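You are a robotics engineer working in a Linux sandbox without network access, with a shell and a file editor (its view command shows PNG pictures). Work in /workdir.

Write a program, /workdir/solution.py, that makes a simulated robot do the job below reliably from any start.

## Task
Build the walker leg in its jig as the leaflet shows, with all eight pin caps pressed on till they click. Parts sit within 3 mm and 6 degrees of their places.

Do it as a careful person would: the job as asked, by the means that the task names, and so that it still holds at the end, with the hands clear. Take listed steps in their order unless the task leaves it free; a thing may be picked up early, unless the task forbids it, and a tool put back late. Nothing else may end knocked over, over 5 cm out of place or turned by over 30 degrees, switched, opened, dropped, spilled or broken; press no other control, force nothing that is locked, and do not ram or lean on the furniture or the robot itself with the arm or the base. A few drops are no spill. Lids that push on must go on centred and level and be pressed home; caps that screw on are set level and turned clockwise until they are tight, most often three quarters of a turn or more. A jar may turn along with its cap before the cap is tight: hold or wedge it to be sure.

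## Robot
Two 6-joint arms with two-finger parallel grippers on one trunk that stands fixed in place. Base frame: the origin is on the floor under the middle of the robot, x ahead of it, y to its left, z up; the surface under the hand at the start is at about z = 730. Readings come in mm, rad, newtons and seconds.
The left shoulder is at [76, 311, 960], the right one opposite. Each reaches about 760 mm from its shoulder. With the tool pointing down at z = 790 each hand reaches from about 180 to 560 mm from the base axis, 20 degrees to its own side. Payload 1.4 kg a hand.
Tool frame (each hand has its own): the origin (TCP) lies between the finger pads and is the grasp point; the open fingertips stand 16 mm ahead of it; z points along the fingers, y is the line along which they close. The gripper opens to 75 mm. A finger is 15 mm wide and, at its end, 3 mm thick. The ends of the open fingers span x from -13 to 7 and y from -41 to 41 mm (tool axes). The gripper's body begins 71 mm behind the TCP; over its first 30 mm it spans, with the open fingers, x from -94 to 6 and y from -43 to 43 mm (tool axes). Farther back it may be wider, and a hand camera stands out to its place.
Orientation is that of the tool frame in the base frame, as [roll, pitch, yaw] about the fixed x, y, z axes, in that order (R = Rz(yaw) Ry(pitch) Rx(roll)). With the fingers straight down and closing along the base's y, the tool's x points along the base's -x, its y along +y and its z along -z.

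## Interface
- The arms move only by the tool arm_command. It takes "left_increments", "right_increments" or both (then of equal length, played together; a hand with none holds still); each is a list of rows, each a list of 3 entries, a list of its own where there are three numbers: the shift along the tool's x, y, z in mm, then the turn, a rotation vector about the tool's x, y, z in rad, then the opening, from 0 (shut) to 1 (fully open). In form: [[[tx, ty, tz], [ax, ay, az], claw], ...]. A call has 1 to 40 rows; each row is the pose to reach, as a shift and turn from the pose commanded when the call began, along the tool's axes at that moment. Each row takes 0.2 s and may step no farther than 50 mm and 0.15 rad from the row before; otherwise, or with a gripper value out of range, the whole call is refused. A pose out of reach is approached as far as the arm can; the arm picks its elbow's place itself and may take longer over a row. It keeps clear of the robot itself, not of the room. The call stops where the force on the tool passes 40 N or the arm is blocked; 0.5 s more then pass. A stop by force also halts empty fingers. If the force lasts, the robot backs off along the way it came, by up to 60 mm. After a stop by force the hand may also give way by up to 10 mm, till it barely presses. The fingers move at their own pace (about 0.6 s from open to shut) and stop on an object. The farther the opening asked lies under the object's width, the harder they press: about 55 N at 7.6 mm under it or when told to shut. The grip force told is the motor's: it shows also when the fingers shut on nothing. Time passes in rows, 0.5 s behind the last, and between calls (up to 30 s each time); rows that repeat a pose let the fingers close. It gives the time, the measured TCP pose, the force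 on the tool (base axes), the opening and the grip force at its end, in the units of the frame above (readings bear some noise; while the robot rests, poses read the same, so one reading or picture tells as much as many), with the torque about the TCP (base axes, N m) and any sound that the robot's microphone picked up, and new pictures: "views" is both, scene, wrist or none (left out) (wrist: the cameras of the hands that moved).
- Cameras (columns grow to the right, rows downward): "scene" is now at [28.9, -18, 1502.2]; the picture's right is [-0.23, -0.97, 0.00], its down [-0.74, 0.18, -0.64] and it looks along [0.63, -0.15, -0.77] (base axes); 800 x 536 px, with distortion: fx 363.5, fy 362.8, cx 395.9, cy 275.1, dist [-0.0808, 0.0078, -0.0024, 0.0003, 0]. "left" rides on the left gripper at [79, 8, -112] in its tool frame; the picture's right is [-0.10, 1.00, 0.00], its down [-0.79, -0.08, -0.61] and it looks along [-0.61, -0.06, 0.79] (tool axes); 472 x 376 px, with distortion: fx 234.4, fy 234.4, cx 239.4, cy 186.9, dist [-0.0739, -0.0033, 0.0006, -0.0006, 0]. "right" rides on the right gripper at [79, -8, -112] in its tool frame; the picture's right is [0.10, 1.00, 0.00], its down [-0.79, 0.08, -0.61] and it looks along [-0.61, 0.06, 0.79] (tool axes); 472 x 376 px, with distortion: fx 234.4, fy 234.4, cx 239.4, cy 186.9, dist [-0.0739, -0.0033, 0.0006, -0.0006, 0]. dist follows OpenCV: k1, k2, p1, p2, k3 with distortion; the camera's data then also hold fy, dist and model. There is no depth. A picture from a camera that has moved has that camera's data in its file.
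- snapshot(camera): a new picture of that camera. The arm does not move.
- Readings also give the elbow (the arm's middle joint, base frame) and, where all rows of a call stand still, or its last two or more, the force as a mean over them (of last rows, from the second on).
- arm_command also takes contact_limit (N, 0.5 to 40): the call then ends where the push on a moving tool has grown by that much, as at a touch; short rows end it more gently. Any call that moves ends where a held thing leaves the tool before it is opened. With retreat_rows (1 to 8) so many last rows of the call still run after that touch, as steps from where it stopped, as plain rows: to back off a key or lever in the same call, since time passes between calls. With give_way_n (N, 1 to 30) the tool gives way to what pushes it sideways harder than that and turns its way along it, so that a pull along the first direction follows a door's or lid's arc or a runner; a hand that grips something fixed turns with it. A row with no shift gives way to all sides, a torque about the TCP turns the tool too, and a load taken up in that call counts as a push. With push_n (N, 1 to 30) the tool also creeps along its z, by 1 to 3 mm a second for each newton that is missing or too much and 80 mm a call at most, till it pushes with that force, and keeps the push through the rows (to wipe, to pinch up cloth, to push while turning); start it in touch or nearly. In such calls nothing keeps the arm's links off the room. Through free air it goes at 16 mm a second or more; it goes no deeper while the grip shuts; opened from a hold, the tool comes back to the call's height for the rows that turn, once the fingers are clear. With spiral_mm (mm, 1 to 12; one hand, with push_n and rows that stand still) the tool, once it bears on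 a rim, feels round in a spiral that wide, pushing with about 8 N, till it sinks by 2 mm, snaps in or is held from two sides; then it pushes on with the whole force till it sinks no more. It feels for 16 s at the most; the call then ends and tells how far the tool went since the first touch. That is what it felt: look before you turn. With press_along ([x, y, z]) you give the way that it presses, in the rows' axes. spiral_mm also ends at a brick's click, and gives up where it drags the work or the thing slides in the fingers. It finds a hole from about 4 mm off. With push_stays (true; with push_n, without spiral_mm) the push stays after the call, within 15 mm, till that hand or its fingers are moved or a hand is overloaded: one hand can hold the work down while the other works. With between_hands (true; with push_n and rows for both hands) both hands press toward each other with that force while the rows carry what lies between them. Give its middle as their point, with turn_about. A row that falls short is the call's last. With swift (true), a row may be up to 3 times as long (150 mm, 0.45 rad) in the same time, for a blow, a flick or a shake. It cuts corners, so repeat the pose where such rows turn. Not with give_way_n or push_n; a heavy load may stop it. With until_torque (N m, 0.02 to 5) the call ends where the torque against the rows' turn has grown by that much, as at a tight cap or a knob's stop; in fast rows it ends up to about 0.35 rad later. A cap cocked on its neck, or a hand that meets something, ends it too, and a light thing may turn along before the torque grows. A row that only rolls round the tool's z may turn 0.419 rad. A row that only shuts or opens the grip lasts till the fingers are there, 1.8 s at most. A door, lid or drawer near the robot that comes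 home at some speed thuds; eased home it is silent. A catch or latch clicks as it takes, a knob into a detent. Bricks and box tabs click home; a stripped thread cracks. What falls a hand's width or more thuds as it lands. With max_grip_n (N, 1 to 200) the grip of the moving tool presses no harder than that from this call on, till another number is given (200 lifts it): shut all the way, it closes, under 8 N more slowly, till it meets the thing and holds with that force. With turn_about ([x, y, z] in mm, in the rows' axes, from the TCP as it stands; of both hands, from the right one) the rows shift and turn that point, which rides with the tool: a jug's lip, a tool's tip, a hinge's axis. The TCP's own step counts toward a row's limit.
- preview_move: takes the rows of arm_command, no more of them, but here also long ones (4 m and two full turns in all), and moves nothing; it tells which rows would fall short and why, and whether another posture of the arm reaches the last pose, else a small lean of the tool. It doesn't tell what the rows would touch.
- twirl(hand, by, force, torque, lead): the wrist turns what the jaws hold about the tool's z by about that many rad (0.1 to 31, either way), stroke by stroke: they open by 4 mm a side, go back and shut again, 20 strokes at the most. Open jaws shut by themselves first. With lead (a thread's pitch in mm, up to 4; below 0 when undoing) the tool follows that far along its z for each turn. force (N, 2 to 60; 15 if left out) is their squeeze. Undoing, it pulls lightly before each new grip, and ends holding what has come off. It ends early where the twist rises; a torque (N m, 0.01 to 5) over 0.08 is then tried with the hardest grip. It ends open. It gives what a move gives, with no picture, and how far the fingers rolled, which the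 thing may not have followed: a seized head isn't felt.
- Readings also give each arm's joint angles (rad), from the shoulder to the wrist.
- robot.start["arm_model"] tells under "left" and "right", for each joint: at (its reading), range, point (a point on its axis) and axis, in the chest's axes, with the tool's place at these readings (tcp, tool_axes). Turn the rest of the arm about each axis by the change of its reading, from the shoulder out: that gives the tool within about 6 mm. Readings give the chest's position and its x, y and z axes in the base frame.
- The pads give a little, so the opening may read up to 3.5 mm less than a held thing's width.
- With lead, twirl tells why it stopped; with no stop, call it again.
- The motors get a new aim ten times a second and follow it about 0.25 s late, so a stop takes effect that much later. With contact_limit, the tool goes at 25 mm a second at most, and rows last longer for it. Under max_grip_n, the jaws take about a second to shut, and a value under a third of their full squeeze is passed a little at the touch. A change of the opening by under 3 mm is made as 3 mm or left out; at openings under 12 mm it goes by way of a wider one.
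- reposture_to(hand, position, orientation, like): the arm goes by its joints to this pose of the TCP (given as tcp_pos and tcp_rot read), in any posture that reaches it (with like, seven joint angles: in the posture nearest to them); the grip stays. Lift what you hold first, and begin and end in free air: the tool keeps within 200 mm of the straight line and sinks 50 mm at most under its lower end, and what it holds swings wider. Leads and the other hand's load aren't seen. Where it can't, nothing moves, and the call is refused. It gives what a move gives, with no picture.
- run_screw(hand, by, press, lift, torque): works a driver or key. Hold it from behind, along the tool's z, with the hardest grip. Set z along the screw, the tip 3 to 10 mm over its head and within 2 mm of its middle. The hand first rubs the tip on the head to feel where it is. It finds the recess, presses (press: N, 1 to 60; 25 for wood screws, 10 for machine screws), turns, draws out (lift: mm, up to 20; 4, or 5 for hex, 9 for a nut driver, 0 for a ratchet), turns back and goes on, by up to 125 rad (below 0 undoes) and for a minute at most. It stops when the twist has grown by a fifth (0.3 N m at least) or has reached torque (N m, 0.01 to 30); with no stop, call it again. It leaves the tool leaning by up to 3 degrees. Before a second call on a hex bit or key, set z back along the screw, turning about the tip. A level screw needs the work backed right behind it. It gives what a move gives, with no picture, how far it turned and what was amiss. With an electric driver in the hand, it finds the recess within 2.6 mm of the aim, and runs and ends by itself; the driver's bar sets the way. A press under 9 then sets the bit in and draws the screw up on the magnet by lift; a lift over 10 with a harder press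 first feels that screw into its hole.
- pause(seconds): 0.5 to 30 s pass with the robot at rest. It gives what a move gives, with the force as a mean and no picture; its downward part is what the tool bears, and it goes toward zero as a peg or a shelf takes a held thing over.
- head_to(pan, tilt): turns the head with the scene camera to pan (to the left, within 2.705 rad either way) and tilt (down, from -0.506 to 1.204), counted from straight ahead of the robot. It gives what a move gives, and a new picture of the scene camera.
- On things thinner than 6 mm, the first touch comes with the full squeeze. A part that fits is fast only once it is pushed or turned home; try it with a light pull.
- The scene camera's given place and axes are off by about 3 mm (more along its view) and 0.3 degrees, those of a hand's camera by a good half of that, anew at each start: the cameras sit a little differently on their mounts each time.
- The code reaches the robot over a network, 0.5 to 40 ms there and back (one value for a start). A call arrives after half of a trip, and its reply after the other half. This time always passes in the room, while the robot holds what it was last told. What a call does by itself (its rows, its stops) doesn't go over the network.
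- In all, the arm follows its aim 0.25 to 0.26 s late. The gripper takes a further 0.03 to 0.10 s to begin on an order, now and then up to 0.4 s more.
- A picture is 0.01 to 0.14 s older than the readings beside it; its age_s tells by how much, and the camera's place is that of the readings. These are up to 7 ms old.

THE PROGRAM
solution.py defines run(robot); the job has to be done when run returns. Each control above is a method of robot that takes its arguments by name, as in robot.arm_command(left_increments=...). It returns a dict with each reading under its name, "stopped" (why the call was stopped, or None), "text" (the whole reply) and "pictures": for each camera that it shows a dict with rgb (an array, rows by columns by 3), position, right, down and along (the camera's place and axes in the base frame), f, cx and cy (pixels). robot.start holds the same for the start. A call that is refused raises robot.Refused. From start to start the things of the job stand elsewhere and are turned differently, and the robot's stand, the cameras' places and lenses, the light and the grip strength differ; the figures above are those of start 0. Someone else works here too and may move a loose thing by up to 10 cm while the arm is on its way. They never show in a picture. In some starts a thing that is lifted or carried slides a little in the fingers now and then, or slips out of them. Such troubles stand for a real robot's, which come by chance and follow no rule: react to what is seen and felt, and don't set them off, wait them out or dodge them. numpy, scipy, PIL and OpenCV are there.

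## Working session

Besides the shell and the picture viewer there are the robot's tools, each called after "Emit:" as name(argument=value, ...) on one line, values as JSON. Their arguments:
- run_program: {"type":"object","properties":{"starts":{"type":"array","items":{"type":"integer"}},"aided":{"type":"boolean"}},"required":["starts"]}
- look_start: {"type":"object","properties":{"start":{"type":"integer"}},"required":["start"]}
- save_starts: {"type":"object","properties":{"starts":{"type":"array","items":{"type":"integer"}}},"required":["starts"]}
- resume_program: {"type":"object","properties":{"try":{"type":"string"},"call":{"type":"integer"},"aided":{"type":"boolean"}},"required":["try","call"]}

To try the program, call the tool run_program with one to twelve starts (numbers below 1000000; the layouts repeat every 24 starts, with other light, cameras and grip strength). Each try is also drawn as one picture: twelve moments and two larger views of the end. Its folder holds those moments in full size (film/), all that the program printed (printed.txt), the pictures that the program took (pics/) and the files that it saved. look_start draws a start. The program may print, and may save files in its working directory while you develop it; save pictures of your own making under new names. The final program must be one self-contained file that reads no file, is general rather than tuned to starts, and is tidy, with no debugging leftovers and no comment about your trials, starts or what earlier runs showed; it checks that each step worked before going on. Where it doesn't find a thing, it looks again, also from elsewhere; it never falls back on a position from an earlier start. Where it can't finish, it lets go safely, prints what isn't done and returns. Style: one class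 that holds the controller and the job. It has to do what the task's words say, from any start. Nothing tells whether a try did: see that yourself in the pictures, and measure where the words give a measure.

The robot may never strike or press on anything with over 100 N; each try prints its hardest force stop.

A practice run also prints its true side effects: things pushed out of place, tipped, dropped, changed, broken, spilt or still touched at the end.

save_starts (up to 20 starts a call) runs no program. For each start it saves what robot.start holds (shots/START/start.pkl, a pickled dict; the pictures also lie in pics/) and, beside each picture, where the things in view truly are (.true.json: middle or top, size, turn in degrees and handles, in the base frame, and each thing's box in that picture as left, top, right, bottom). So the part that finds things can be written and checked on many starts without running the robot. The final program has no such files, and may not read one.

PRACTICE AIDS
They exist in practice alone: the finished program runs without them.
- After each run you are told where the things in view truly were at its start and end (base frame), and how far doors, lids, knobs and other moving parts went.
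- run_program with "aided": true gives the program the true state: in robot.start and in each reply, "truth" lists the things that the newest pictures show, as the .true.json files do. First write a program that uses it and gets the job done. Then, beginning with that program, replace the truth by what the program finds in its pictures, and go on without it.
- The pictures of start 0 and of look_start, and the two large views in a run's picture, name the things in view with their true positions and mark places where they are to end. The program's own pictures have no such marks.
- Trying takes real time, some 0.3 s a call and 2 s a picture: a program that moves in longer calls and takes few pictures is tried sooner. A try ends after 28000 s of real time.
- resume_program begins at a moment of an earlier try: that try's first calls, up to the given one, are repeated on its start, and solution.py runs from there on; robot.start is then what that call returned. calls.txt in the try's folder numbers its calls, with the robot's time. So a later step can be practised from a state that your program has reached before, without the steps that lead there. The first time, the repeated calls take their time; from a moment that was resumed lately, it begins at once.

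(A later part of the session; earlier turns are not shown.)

```bash
cd /workdir && cat src/10_geo* src/20_shapes* src/40_plan* src/55_entry*
```

```text
"""Builds the walker leg in its jig: blocks, sole, links and pin caps, in the leaflet's order.

The head camera finds the board, the jig and likely places of the parts. Each arm learns its own errors by looking
at the jig. A part is then made out with a hand's camera by fitting its shape to the picture's edges, picked up,
turned or handed over by way of the board if need be, guided into its seat by sight, and checked there.

Lengths are in mm, angles in rad. Poses are 4 x 4 matrices in the base frame unless said otherwise.
"""
import re
from types import SimpleNamespace as Record

import cv2
import numpy as np
from scipy.spatial.transform import Rotation

X, Y, Z = np.eye(3)
HEADINGS = np.arange(24) * np.pi / 12
TABLE, BOARD = 730.0, 742.0
BOARD_SIZE, JIG_SIZE = np.array([700.0, 320.0]), np.array([300.0, 118.0])


# ---------------------------------------------------------------- rigid motions

def rot(v):
    """The rotation matrix of a rotation vector."""
    return cv2.Rodrigues(np.asarray(v, float))[0]


def about(axis, angle):
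    """Rotations about a coordinate axis (0, 1, 2), for one angle or an array of them."""
    R = np.zeros(np.shape(angle) + (3, 3))
    i, j = (axis + 1) % 3, (axis + 2) % 3
    R[..., axis, axis] = 1
    R[..., i, i] = R[..., j, j] = np.cos(angle)
    R[..., j, i] = np.sin(angle)
    R[..., i, j] = -R[..., j, i]
    return R


def pose(p=(0, 0, 0), R=np.eye(3)):
    T = np.zeros(np.broadcast_shapes(np.shape(p)[:-1], np.shape(R)[:-2]) + (4, 4))
    T[..., :3, :3], T[..., :3, 3], T[..., 3, 3] = R, p, 1
    return T


def inv(T):
    R = np.swapaxes(T[..., :3, :3], -1, -2)
    return pose(-(R @ T[..., :3, 3:])[..., 0], R)


def apply(T, points):
    """Points (n x 3) moved by one pose or by each of many."""
    return np.asarray(points, float) @ np.swapaxes(T[..., :3, :3], -1, -2) + T[..., None, :3, 3]


def shifted(T, d):
    return pose(T[..., :3, 3] + d, T[..., :3, :3])


def nudged(T, d):
    """T shifted by d[:3] and turned about its own origin by d[3:], both in the outer axes."""
    return pose(T[:3, 3] + d[:3], rot(d[3:]) @ T[:3, :3])


def gap(A, B):
    """The nudge that takes A to B."""
    return np.r_[B[:3, 3] - A[:3, 3], Rotation.from_matrix(B[:3, :3] @ A[:3, :3].T).as_rotvec()]


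def norm(v):
    return np.linalg.norm(v, axis=-1)


def unit(v):
    return v / np.maximum(norm(v), 1e-9)[..., None]


def grid(*axes):
    """All combinations of the values, one to a row."""
    return np.stack(np.meshgrid(*axes, indexing='ij'), -1).reshape(-1, len(axes))


def batches(rows, size):
    return np.array_split(rows, len(rows) // size + 1)


# ---------------------------------------------------------------- the arm

LIMITS = np.array([[-2.583, -1.535, 0.4, -1.535, 0.035, -2.059], [3.019, 2.059, 2.95, 1.535, 3.106, 2.059]])
WRIST = np.array([-44, 0, -166.3])
UPPER_ARM, FOREARM = 264.0, np.hypot(245, 60)
STICTION = np.array([2.3, 9.0, 7.0, 6.0, 4.5, 3.5]) * 1e-3
STIFFNESS = np.array([80, 80, 80, 11, 12, 12.0])
SHOULDER_PLAY = 2.5e-3
OPEN = 75.0
STRETCHED = 0.8  # with its elbow bent less than this, an arm strays from its readings while it moves


def shoulder(side):
    return np.array([60, 300 * side, 960.0])


def chain(side, q):
    """The tool's pose for six joint angles, and a point on each joint's axis and that axis."""
    q = np.moveaxis(q, -1, 0)
    steps = (((0, 0, 0), 2, -side, q[0]), ((20, 0, 0), 1, 1, q[1]), ((0, 0, UPPER_ARM), 1, 1, q[2] - np.pi / 2),
             ((245, 0, 60), 1, 1, q[3]), ((74, 0, 0), 2, side, q[4] - np.pi / 2), ((0, 0, 0), 0, -side, q[5]))
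    p, R, points, axes = shoulder(side), np.eye(3), [], []
    for offset, axis, sense, angle in steps:
        p = p + R @ np.array(offset, float)
        R = R @ about(axis, sense * angle)
        points.append(p)
        axes.append(sense * R[..., axis])
    R = R @ about(1, np.pi / 2)
    return pose(p - R @ WRIST, R), points, axes


def forward(side, q):
    return chain(side, q)[0]


def inverse(side, T):
    """Joint angles for tool poses; where a pose is too far, those of the stretched arm."""
    w = T[..., :3, 3] + T[..., :3, :3] @ WRIST - shoulder(side)
    heading = np.arctan2(w[..., 1], w[..., 0])
    R = about(2, -heading) @ T[..., :3, :3]
    swing, dip = np.arcsin(np.clip(R[..., 1, 2], -1, 1)), np.arctan2(-R[..., 2, 2], R[..., 0, 2])
    x = np.swapaxes(about(1, dip) @ about(2, swing), -1, -2) @ R[..., :1]
    out, up = norm(w[..., :2]) - 20 - 74 * np.cos(dip), w[..., 2] + 74 * np.sin(dip)
    d = np.clip(np.hypot(out, up), 20, UPPER_ARM + FOREARM - 0.01)
    lift = np.arctan2(out, up) - np.arccos((UPPER_ARM ** 2 + d * d - FOREARM ** 2) / (2 * UPPER_ARM * d))
    bend = np.arccos((d * d - UPPER_ARM ** 2 - FOREARM ** 2) / (2 * UPPER_ARM * FOREARM)) + np.arctan2(60, 245)
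    return np.stack([-side * heading, lift, bend, dip - lift - bend + np.pi / 2, np.pi / 2 + side * swing,
                     -side * np.arctan2(x[..., 1, 0], -x[..., 2, 0])], -1)


def gravity(side, q):
    """Rough torque of the arm's weight on each joint, in tens of N m."""
    T, points, axes = chain(side, q)
    centres = [(points[j] + points[j + 1]) / 2 for j in (1, 2, 3)] + [points[4] + 75 * T[:3, 2]]
    loads = list(zip(centres, (13.7, 9.8, 4.4, 9.8), (1, 2, 3, 5)))
    return np.array([sum(w * (a[1] * (c - p)[0] - a[0] * (c - p)[1]) for c, w, last in loads if j <= last)
                     for j, (p, a) in enumerate(zip(points, axes))]) / 1e4


def leverage(side, q, point):
    """The joints' torques, in N m, for each newton that the tool exerts at a point."""
    _, points, axes = chain(side, q)
    return np.cross(axes, point - np.array(points)) / 1000


def reach_margin(q):
    """How far the joint nearest to its limit is from it."""
    return np.minimum(q - LIMITS[0], LIMITS[1] - q).min(-1)


def stretch(q):
    """A measure of how far an arm is stretched, of which a row may change one unit."""
    return (np.maximum(STRETCHED + 0.1 - q[..., 2], 0) / 0.1) ** 2


def slant(side, T):
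    """A nudge for each mm of height over T that keeps all joints turning one way, so their friction stays the same."""
    ways = np.c_[np.tile(unit(Z - T[2, 1] * T[:3, 1]), (27, 1)), 1.2e-3 * grid(*[(-1, 0, 1)] * 3)]
    near, far = (inverse(side, np.array([nudged(T, height * way) for way in ways])) for height in (10, 45))
    steady = (np.abs(near - inverse(side, T)) / STICTION).min(1)
    return ways[(steady + 20 * np.minimum(reach_margin(far) - 0.12, 0)).argmax()]


def tool_turn(heading, pitch=0.0, roll=0.0):
    """Fingers down, the camera on the side opposite the heading; pitch leans the fingers toward the heading."""
    return about(2, heading) @ about(1, -np.asarray(pitch)) @ about(0, roll) @ np.diag([-1.0, 1.0, -1.0])


def trunk_gap(T):
    """Rough room between the hand and the bar that carries the arms."""
    p = apply(T, [(0, 0, 0), (87, 0, -121), (-44, 0, -110), (-94, 0, -70), WRIST])
    return (np.hypot(np.maximum(p[..., 0] - 150, 0), p[..., 2] - 850) - [63, 35, 89, 66, 60]).min(-1)


def trunk_hides(eye, point):
    """Whether that bar may stand between a camera and a point."""
    share = np.clip((eye[..., 2] - 876) / (eye[..., 2] - point[..., 2]), 0, 1)
    return eye[..., 0] + share * (point - eye)[..., 0] < 166


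# What is estimated of each arm: joint offsets, joint sag under weight, the stand, the camera's mount,
# and a rest of error at the tool that holds only near the present posture.
OFFSET, SAG, STAND, MOUNT, REST = slice(0, 6), slice(6, 12), slice(12, 18), slice(18, 24), slice(24, 30)
ERROR_MEAN = np.r_[np.zeros(6), np.radians([0, 0.4, 0.7, 2, 4, 0]), np.zeros(18)]
ERROR_SPREAD = np.r_[np.radians([1.5, 1.5, 1.5, 3, 3, 3, 1e-3, 0.3, 0.4, 1.2, 2, 1e-3]), 7, 7, 5, np.radians([0.7] * 3),
                     [1.3] * 3, np.radians([0.2] * 3), [0.45] * 3, np.radians([0.12] * 3)]


def stand(side, error):
    """The motion that takes an arm's nominal base to its true one."""
    return nudged(pose(shoulder(side)), error[STAND]) @ pose(-shoulder(side))


def true_tool(side, q, error, load):
    """Where the tool truly stands at these joint readings."""
    return nudged(stand(side, error) @ forward(side, q + error[OFFSET] + error[SAG] * load), error[REST])


def joints_for(side, T, error, load=0.0):
    """The joint readings at which the tool truly stands at T."""
    T = pose(T[..., :3, 3] - error[REST][:3], rot(-error[REST][3:]) @ T[..., :3, :3])
    return inverse(side, inv(stand(side, error)) @ T) - error[OFFSET] - error[SAG] * load


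# A finger's outline in the tool's x and z, and how thick it is along z.
FINGER = np.array([(7, -71), (7, 16), (-4.5, 16), (-27, -11), (-53, -35), (-75, -48), (-92, -53), (-94, -71)], float)


def thickness(z):
    return np.interp(z, [-71, -60, -9, 6, 16], [28, 27, 6.5, 3.3, 2])


def along(line, step):
    """Points along a polyline, at most a step apart."""
    return np.vstack([np.linspace(a, b, int(norm(b - a) / step) + 2) for a, b in zip(line, line[1:])])


def fingers(width, outline):
    """Points on both faces of both fingers, in the tool's frame, at an opening."""
    x, z = outline.T
    return np.vstack([np.c_[x, side * (width / 2 + share * thickness(z)), z] for side in (-1, 1) for share in (0, 1)])


FINGER_END = along(np.array([(7, -20), (7, 16), (-4.5, 16), (-27, -11)]), 4)
FINGER_ROOT = np.vstack([along(np.array([(7, -35), (7, -71)]), 18), along(FINGER[3:], 18)[1:]])
HAND_BODY = np.vstack([grid([-94, -69, -44, -19, 6], [-48, -24, 0, 24, 48], [-71]),
                       grid([74], [-20, 0, 20], [-116]), grid([89], [-20, 0, 20], [-106]),
                       grid([101], [-20, 0, 20], [-122]), grid([30, 55], [0], [-116])])


# ---------------------------------------------------------------- shapes

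def circle(x, y, r, n=24):
    a = np.arange(n) * 2 * np.pi / n
    return np.c_[x + 1.004 * r * np.cos(a), y + 1.004 * r * np.sin(a)]


def outline(*corners):
    """A polygon; a corner given with a third number is rounded with that radius."""
    points = []
    for i, corner in enumerate(corners):
        p = np.array(corner[:2], float)
        if len(corner) == 2:
            points.append(p)
            continue
        a, b = unit(corners[i - 1][:2] - p), unit(corners[(i + 1) % len(corners)][:2] - p)
        points += [p + corner[2] * (a * (1 - np.sin(t)) + b * (1 - np.cos(t))) for t in np.linspace(0, np.pi / 2, 6)]
    return np.array(points)


def rounded(x, y, r):
    return outline((-x, -y, r), (x, -y, r), (x, y, r), (-x, y, r))


def chamfered(x, y, c):
    return outline((c - x, -y), (x, -y), (x, y), (c - x, y), (-x, y - c), (-x, c - y))


def shape(prisms, marks=(), step=2.0, tone=0):
    """Edge samples of a body made of prisms (rings, bottom, top, weight) with drawn marks (ring, height).

    The first ring of a prism is its outside, the others are holes. With tone, the top is known to be
    darker than the floors of the holes and brighter than the walls.
    """
    rows = []

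    def edge(a, b, left, right, sharp, weight, tones=(0, 0)):
        length = norm(b - a)
        n = max(1, int(length / step + 0.37))
        share = weight * min(1, length / n / step)
        rows.extend(np.r_[a + u * (b - a), (b - a) / length, left, right, sharp, share, tones]
                    for u in (np.arange(n) + 0.5) / n)

    for rings, bottom, top, weight in prisms:
        for hole, ring in enumerate(rings if weight else ()):
            ends = np.roll(ring, -1, 0)
            normals = np.cross(np.c_[unit(ends - ring), np.zeros(len(ring))], Z)
            for a, b, n, before in zip(ring, ends, normals, np.roll(normals, 1, 0)):
                edge(np.r_[a, top], np.r_[b, top], n, Z, True, weight, (-tone, tone * (hole > 0)))
                edge(np.r_[a, bottom], np.r_[b, bottom], n, -Z, True, weight, (tone, 0))
                edge(np.r_[a, bottom], np.r_[a, top], n, before, n @ before < 0.85, weight)
    for ring, z in marks:
        for a, b in zip(ring, np.roll(ring, -1, 0)):
            edge(np.r_[a, z], np.r_[b, z], Z, Z, True, 1)
    A = np.array(rows)
    walls = [(np.vstack(rings), np.vstack([np.roll(r, -1, 0) for r in rings]), bottom, top)
             for rings, bottom, top, _ in prisms]
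    corners = [np.vstack([np.c_[rings[0], np.full(len(rings[0]), z)] for z in (bottom, top)])
               for rings, bottom, top, _ in prisms]
    return Record(points=A[:, :3], tangents=A[:, 3:6], left=A[:, 6:9], right=A[:, 9:12], sharp=A[:, 12] > 0,
                  weights=A[:, 13], tones=A[:, 14:], walls=walls, corners=corners, hull=np.vstack(corners))


def block(ring, pins, marks=()):
    """A block with its pins."""
    return shape([([ring], 0, 16, 1)] + [([circle(x, y, 3, 16)], 16, 30.7, 0.4) for x, y in pins], marks)


def link(span):
    """A link whose holes are a span apart."""
    a = np.linspace(-np.pi / 2, np.pi / 2, 11)
    end = np.c_[span / 2 + 7 * np.cos(a), 7 * np.sin(a)]
    return shape([([np.vstack([end, -end])] + [circle(x, 0, 3.5, 16)[::-1] for x in (-span / 2, span / 2)], 0, 8, 1)])


# The leg as the leaflet shows it, in the jig's frame.
POCKET_FLOOR, JIG_TOP, BLOCK_TOP, LINK_TOP = 13.0, 18.0, 29.0, 37.0
SEATS = {'hip': (-102.5, -11), 'knee': (-4, 15), 'foot': (106, 1.5), 'sole': (126, 2)}
PINS = {'hip': [(13.5, -17), (13.5, 17)], 'knee': [(-15, -17), (-15, 17), (15, -17), (15, 17)],
        'foot': [(-9, -29.5), (-9, 4.5)]}
FOOT_POCKET = outline((85.5, -38.5, 3), (125.7, -38.5), (125.7, -40.9), (135.9, -40.9), (135.9, 44.9), (125.7, 44.9),
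                      (125.7, 41.5), (118.7, 41.5), (108.1, 16.5), (85.5, 16.5, 3))
POCKETS = [chamfered(25, 27.5, 9.3) + SEATS['hip'], rounded(26.5, 27.5, 6.7) + SEATS['knee'], FOOT_POCKET]
SHAPES = {
    'board': shape([([rounded(*BOARD_SIZE / 2, 1)], TABLE - BOARD, 0, 1)], step=5),
    'jig': shape([([rounded(150, 59, 6)] + [ring[::-1] for ring in POCKETS], POCKET_FLOOR, JIG_TOP, 1),
                  ([rounded(150, 59, 6)], 0, POCKET_FLOOR, 0)], step=3, tone=1),
    'hip': block(chamfered(24.5, 27, 9), PINS['hip'], [(circle(-9.5, 0, 8), 16)]),
    'knee': block(rounded(26, 27, 6), PINS['knee'], [(circle(0, 0, 8), 16)]),
    'foot': block(outline((-20, -39.5, 3), (20, -39.5, 3), (20, -19.3), (10.6, -23.05), (10.6, -1.95), (20, -5.7),
                          (20, 39.5), (13, 39.5), (2.3, 14.5), (-20, 14.5, 3)), PINS['foot']),
    'sole': shape([([outline((0.4, -42), (9, -42, 2), (9, 42, 2), (0.4, 42),
                             (0.4, -7), (-9, -3), (-9, -23), (0.4, -19))], 0, 16, 1)]),
    'thigh': link(np.hypot(70, 26)),
    'shin': link(np.hypot(86, 26)),
    'cap': shape([([circle(0, 0, 6.8)], 0, 11.3, 1)], step=1.0),
}


# ---------------------------------------------------------------- how the parts can be held and laid down

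PAD = np.array([1.0, 0.0, 11.0])


def inside(body, T, points, margin):
    """For each pose in the body's frame, whether a point moved by it lies more than the margin deep in the body."""
    hit = np.zeros(len(T), bool)
    for corners in body.corners:
        plan, bottom, top = np.zeros((480, 480), np.uint8), corners[0, 2], corners[-1, 2]
        fill(plan, corners[:len(corners) // 2, :2] * 4 + 240)
        plan = (cv2.erode if margin > 0 else cv2.dilate)(plan, disc(round(4 * abs(margin))))
        for k in batches(np.arange(len(T)), 2000):
            p = apply(T[k], points)
            level = (p[..., 2] > bottom + margin) & (p[..., 2] < top - margin)
            hit[k] |= ((at(plan, p[..., :2] * 4 + 240) > 0) & level).any(1)
    return hit


def pinches(body, centre, skew, axis, low, high, penalty=0.0):
    """Tool poses in a part's frame, with widths and costs, that pinch the box from low to high along an axis.

    The fingers are turned out of square with the box by the rotation vector skew.
    """
    low, high, a = np.array(low, float), np.array(high, float), np.eye(3)[axis]
    width, middle, half = (high - low) @ a, (low + high) / 2, (high - low) / 2 * (1 - a)
    face = middle + grid(*[np.linspace(-h, h, int(min(2 * h, 30)) + 1) for h in half])
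    whole = np.prod(2 * np.delete(half, axis))
    steps = [np.linspace(-h, h, 7) * min(0.9, 28 / h) if h > 9.5
             else 1.5 * (h > 0) * np.arange(-int(h / 1.5 + 1.4), h / 1.5 + 1.4) for h in half]
    base = np.c_[np.cross(a, np.roll(a, 1)), a, np.roll(a, 1)]
    R = np.vstack([about(axis, np.arange(48) * np.pi / 24) @ base @ about(2, flip) @ rot(skew) for flip in (0, np.pi)])
    grasps, costs = [], []
    for spot in middle + grid(*map(np.unique, steps)):
        G = pose(spot - R @ PAD, R)
        x, _, z = np.moveaxis([apply(inv(G), face + side * width * a) for side in (-0.5, 0.5)], -1, 0)
        touch = ((z < 16) & (z > -12) & (x < 7) & (x > -4.5 - 0.85 * (16 - z))).all(0)
        share = touch.mean(1) * whole / min(150, 0.75 * whole)
        lever = touch @ face / np.maximum(touch.sum(1), 1)[:, None] - centre
        enough = share > (0.13 if skew.any() else 0.25)
        grasps.append(G[enough])
        costs.append((4 * np.maximum(1 - share, 0) ** 2 + (norm(np.cross(lever, a)) / 16) ** 2)[enough])
    G, width = np.vstack(grasps), width + 12 * norm(skew)
    hits, grazes = (inside(body, G, fingers(width + play, along(FINGER[:5], 3)), margin)
                    for play, margin in ((1, 0.25), (11, -2.5)))
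    costs = np.concatenate(costs) + penalty + 3 * grazes + 25 * skew @ skew
    return G[~hits], np.full((~hits).sum(), width), costs[~hits]


def all_pinches(body, centre, boxes, skews=np.zeros((1, 3))):
    return [np.concatenate(a) for a in zip(*[pinches(body, centre, skew, *box) for box in boxes for skew in skews])]


def makeshifts(kind):
    """Grasps that are good only for moving a part: on a pin or another narrow place, square to it or not."""
    if kind.makeshifts is None:
        pins = [(axis, (x - 3, y - 3, 17), (x + 3, y + 3, 30))
                for x, y in PINS.get(kind.name, [])[:2] for axis in (0, 1)]
        skews = np.vstack([np.zeros(3)] + [size * about(1, np.arange(8) * np.pi / 4) @ X for size in (0.2, 0.4, 0.6)])
        every = all_pinches(kind.body, kind.centre, pins or kind.boxes, skews)
        kind.makeshifts = [a[::len(kind.symmetries) // 12 + 1] for a in every]
    return kind.makeshifts


def resting(body, R):
    """The pose of a body turned by R with its lowest point on the ground and its middle over the origin."""
    p = body.hull @ R.T
    return pose(-np.r_[(p.min(0) + p.max(0))[:2] / 2, p[:, 2].min()], R)


def kind_of(name, centre, boxes, symmetries=(np.eye(3),), lays=(np.eye(3),), sides=(), topples=()):
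    """All that is known of a kind of part.

    boxes: where it can be pinched; lays: the attitudes it may be put down in; sides: others that it may be found in;
    topples: further leans, from each of which it falls into the nearest of the lays.
    """
    body, centre = SHAPES[name], np.array(centre, float)
    grasps, widths, costs = all_pinches(body, centre, boxes)
    falls = [(resting(body, R), resting(body, max(lays, key=lambda lay: lay[2] @ R[2])), 2.0 + 3 * np.arccos(R[2, 2]))
             for R in topples]
    return Record(name=name, body=body, centre=centre, boxes=boxes,
                  grasps=grasps, widths=widths, costs=costs, makeshifts=None,
                  radius=norm(body.hull[:, :2]).max(), rests=[resting(body, R) for R in (*lays, *sides)],
                  symmetries=np.array([pose(centre, R) @ pose(-centre) for R in symmetries]),
                  lays=[(resting(body, R), resting(body, R), 12.0 * (R[2, 2] < 0.5)) for R in lays] + falls)


def catalogue():
    """The kinds of part, by name."""
    quarter, half, upright = np.pi / 2, np.pi, np.eye(3)
    block = dict(lays=[upright] + [about(axis, a) for axis in (0, 1) for a in (-quarter, quarter)],
                 sides=[about(0, half)],
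                 topples=[about(axis, a) for axis in (0, 1) for a in (-0.5, -0.25, 0.25, 0.5)])
    kinds = [
        kind_of('hip', (0.5, 0, 8), [(0, (-24.5, -17, 0), (24.5, 17, 16)), (1, (-15, -27, 0), (24, 27, 16))], **block),
        kind_of('knee', (0, 0, 8), [(0, (-26, -20, 0), (26, 20, 16)), (1, (-20, -27, 0), (20, 27, 16))],
                (upright, about(2, half)), **block),
        kind_of('foot', (0, -8, 8), [(0, (-20, -36, 0), (20, -20, 16), 0.3), (0, (-20, -5, 0), (20, 11, 16)),
                                     (1, (-17, -39.5, 0), (1, 14.5, 16))], **block),
        kind_of('sole', (3, -3, 8), [(0, (-9, -22, 0), (9, -4, 16)), (0, (0.4, -2, 0), (9, 38, 16), 0.5),
                                     (1, (-9, -23, 0), (-2, -3, 16), 2), (2, (0.4, -36, 0), (9, 36, 16), 1)],
                lays=(upright, about(1, quarter)), sides=(about(0, half), about(0, -0.21) @ about(1, -quarter)),
                topples=[about(1, a) for a in (-0.8, -0.4, 0.35, 1.85, 2.1)] + [about(0, a) for a in (-0.25, 0.25)]),
        kind_of('cap', (0, 0, 6), [(1, (-3, -7, 1.5), (3, 7, 12)), (2, (-5, -5, 0), (5, 5, 12), 2)],
                about(2, np.arange(24) * half / 12),
                lays=(upright, about(1, quarter)), topples=[about(axis, a) for axis in (0, 1) for a in (-0.3, 0.3)])]
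    for name in ('thigh', 'shin'):
        kinds.append(kind_of(name, (0, 0, 4), [(1, (-36, -7, 0), (36, 7, 8)), (2, (-30, -7, 0), (30, 7, 8), 1)],
                             [upright] + [about(axis, half) for axis in range(3)], sides=(about(0, quarter),),
                             topples=[about(0, a) for a in (-0.85, -0.4, 0.4, 0.85)]
                             + [about(1, a) for a in (-0.25, 0.25)]))
    return {kind.name: kind for kind in kinds}


# ---------------------------------------------------------------- room for the hand

def relief_pixels(points):
    return points[..., :2] + [0, 750]


def relief_of(patches):
    """Maps of the height of what stands on the table, from (outline, height) patches, with wider and wider margins."""
    heights = np.full((1500, 950), TABLE, np.float32)
    for ring, height in sorted(patches, key=lambda patch: patch[1]):
        fill(heights, relief_pixels(ring), float(height))
    return Record(sharp=cv2.dilate(heights, disc(1)), near=cv2.dilate(heights, disc(4)),
                  blunt=cv2.dilate(heights, np.ones((19, 19), np.uint8)))


def patches_of(body, T):
    """A body's footprints with their heights."""
    if T[2, 2] > 0.995:
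        return [(p, p[:, 2].max()) for p in (apply(T, c[len(c) // 2:]) for c in body.corners)]
    return [(convex(p[:, :2]), p[:, 2].max()) for p in (apply(T, c) for c in body.corners)]


def headroom(heights, points):
    """The least height of the points over the ground."""
    ground = at(heights, relief_pixels(points)) if np.ndim(heights) else heights
    return (points[..., 2] - ground).min(-1)


def finger_points(T, width, outline):
    """Points of the fingers' outline for tool poses and openings."""
    sides = np.repeat([-0.5, 0.5], 2 * len(outline))[:, None]
    return apply(T, fingers(0, outline)) + sides * (np.minimum(width, OPEN)[..., None] * T[..., :3, 1])[..., None, :]


def hand_room(relief, T, width):
    """Height of the fingertips, and of the rest of the hand, over what lies below them."""
    return (headroom(relief.sharp, finger_points(T, width, FINGER_END)),
            np.minimum(headroom(relief.blunt, finger_points(T, width, FINGER_ROOT)),
                       headroom(relief.blunt, apply(T, HAND_BODY))))


def cramped(relief, T, width):
    """Whether fingertips that are a few mm out of place could land on something."""
    return headroom(relief.near, finger_points(T, width, FINGER_END)) < -1


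FLAT = Record(sharp=0.0, near=0.0, blunt=0.0)
TIGHT_PLAY, AMPLE_PLAY = 11.0, 18.0  # by how much more than a part's width the fingers open


def room_cost(relief, T, width, slack=0.0, press=0.0):
    """Cost of the closeness of a hand to the things around while it opens from a width.

    slack is room that is granted, and press is how far the arm may yield where the open fingertips touch.
    """
    opened = np.add(hand_room(relief, T, width + TIGHT_PLAY), press)
    tips, body = np.minimum(hand_room(relief, T, width), opened) + slack
    cost = (np.maximum(2.5 - tips, 0) / 1.5) ** 2 + (np.maximum(14 - body, 0) / 7) ** 2
    cost += sum(cramped(relief, shifted(T, slack * Z), width + play) for play in (TIGHT_PLAY, AMPLE_PLAY))
    return np.where((tips > 0.5) & (body > 3.5), cost, np.inf)


def posture_cost(side, error, T, rise, care=1.0):
    """Cost of the postures that tool poses call for, there and so much higher; infinite where there is none."""
    cost = np.full(T.shape[:-2], np.inf)
    down = T[..., 2, 2] < -0.5
    T = T[down]
    q, above = joints_for(side, T, error, TYPICAL_LOAD), joints_for(side, shifted(T, rise * Z), error, TYPICAL_LOAD)
    margin = np.minimum(reach_margin(q), reach_margin(above) + 0.02)
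    trunk = np.min([trunk_gap(shifted(T, share * rise * Z)) for share in (0, 0.5, 1)], 0)
    price = (care * (2.5 * np.arccos(np.minimum(-T[:, 2, 2], 1)) ** 2 + (np.maximum(1.1 - q[:, 2], 0) / 0.5) ** 2)
             + (np.maximum(0.2 - margin, 0) / 0.12) ** 2 + (np.maximum(35 - trunk, 0) / 20) ** 2
             + (np.maximum(q[:, 2] - 2.55, 0) / 0.2) ** 2)
    price += (stretch(q) + stretch(above)) / 8
    cost[down] = np.where((margin > 0.035) & (trunk > -5), price, np.inf)
    return cost


TYPICAL_LOAD = np.array([0, 1.05, 0.45, 0.03, 0, 0])
REGRASP_COST = 6.0
STEEPEST_FIT = 0.7  # a hand that leans more than this is a poor judge of a seat, and the part turns in its fingers


def cheapest_of_each_turn(grasps, costs):
    """The numbers of the cheapest grasps, no two of which have the same orientation."""
    order = np.argsort(costs)[:np.isfinite(costs).sum()]
    turns = np.round(grasps[order, :3, 1:3].reshape(-1, 6), 3) + 0.0
    return order[np.sort(np.unique(turns, axis=0, return_index=True)[1])][:40]


def seats_of_leg():
    """Each part's seat in the jig's frame, in the leaflet's order."""
    seats = [(name, pose((*SEATS[name], POCKET_FLOOR))) for name in ('hip', 'knee', 'foot', 'sole')]
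    pins = np.vstack([np.add(PINS[name], SEATS[name]) for name in ('hip', 'knee', 'foot')])
    for name, i in (('thigh', 0), ('thigh', 1), ('shin', 4), ('shin', 5)):
        dx, dy = pins[i + 2] - pins[i]
        seats.append((name, pose((*(pins[i] + pins[i + 2]) / 2, BLOCK_TOP), about(2, np.arctan2(dy, dx)))))
    seats += [('cap', pose((*pin, LINK_TOP))) for pin in pins]
    return [Record(name=name, T=T, place=None, aimed=None, unsure=False, tried=[]) for name, T in seats]


# ---------------------------------------------------------------- how each part goes into its seat

SOLE_PROUD = 10.0  # the fingers let go of the sole this far over its seat, for the foot is in their way


def corner(x, y, toward=None, lean=None):
    """A way in for a part without a lead-in.

    The part comes tilted by lean about its lowest corner and off toward the middle of its pocket;
    it is then slid toward the pocket's corner and set level.
    """
    toward = unit(np.sign([x, y, 0.0]) if toward is None else np.array(toward))
    lean = 0.085 * np.cross(Z, toward) if lean is None else np.array(lean)
    return Record(low=np.array([x, y, 0.0]), toward=toward, lean=lean)


STRAIGHT = Record(low=np.zeros(3), toward=np.zeros(3), lean=np.zeros(3))

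# depth: how far the part sinks from the first touch; home: how far over its seat it is surely in; push: in newtons.
ENTRIES = {
    'hip': Record(depth=5, home=3.2, push=7,
                  ways=[corner(x, y * side) for x, y in ((-20, 22.5), (24, 26.5)) for side in (-1, 1)]),
    'knee': Record(depth=5, home=3.2, push=7, ways=[corner(x, y) for x in (-24, 24) for y in (-25, 25)]),
    'foot': Record(depth=5, home=3.2, push=7, ways=[corner(-19, -38.5), corner(-19, 13.5)]),
    'sole': Record(depth=16, home=13, push=5,
                   ways=[corner(-9, -3, (-0.8, 1, 0), (-0.1, 0, 0)), corner(-9, -23, (-0.8, -1, 0), (0.1, 0, 0))]),
    'thigh': Record(depth=15, home=5, push=5, ways=[STRAIGHT]),
    'shin': Record(depth=15, home=5, push=5, ways=[STRAIGHT]),
    'cap': Record(depth=7, home=3.5, push=5, ways=[STRAIGHT]),
}
CLICK_FORCES = (22, 28)


def first_touch(seat, depth, way):
    """The pose in which a part first meets its seat."""
    T = shifted(seat, depth * Z)
    low = apply(T, [way.low])[0]
    return pose(low - 3.2 * seat[:3, :3] @ way.toward, rot(seat[:3, :3] @ way.lean)) @ pose(-low) @ T
```

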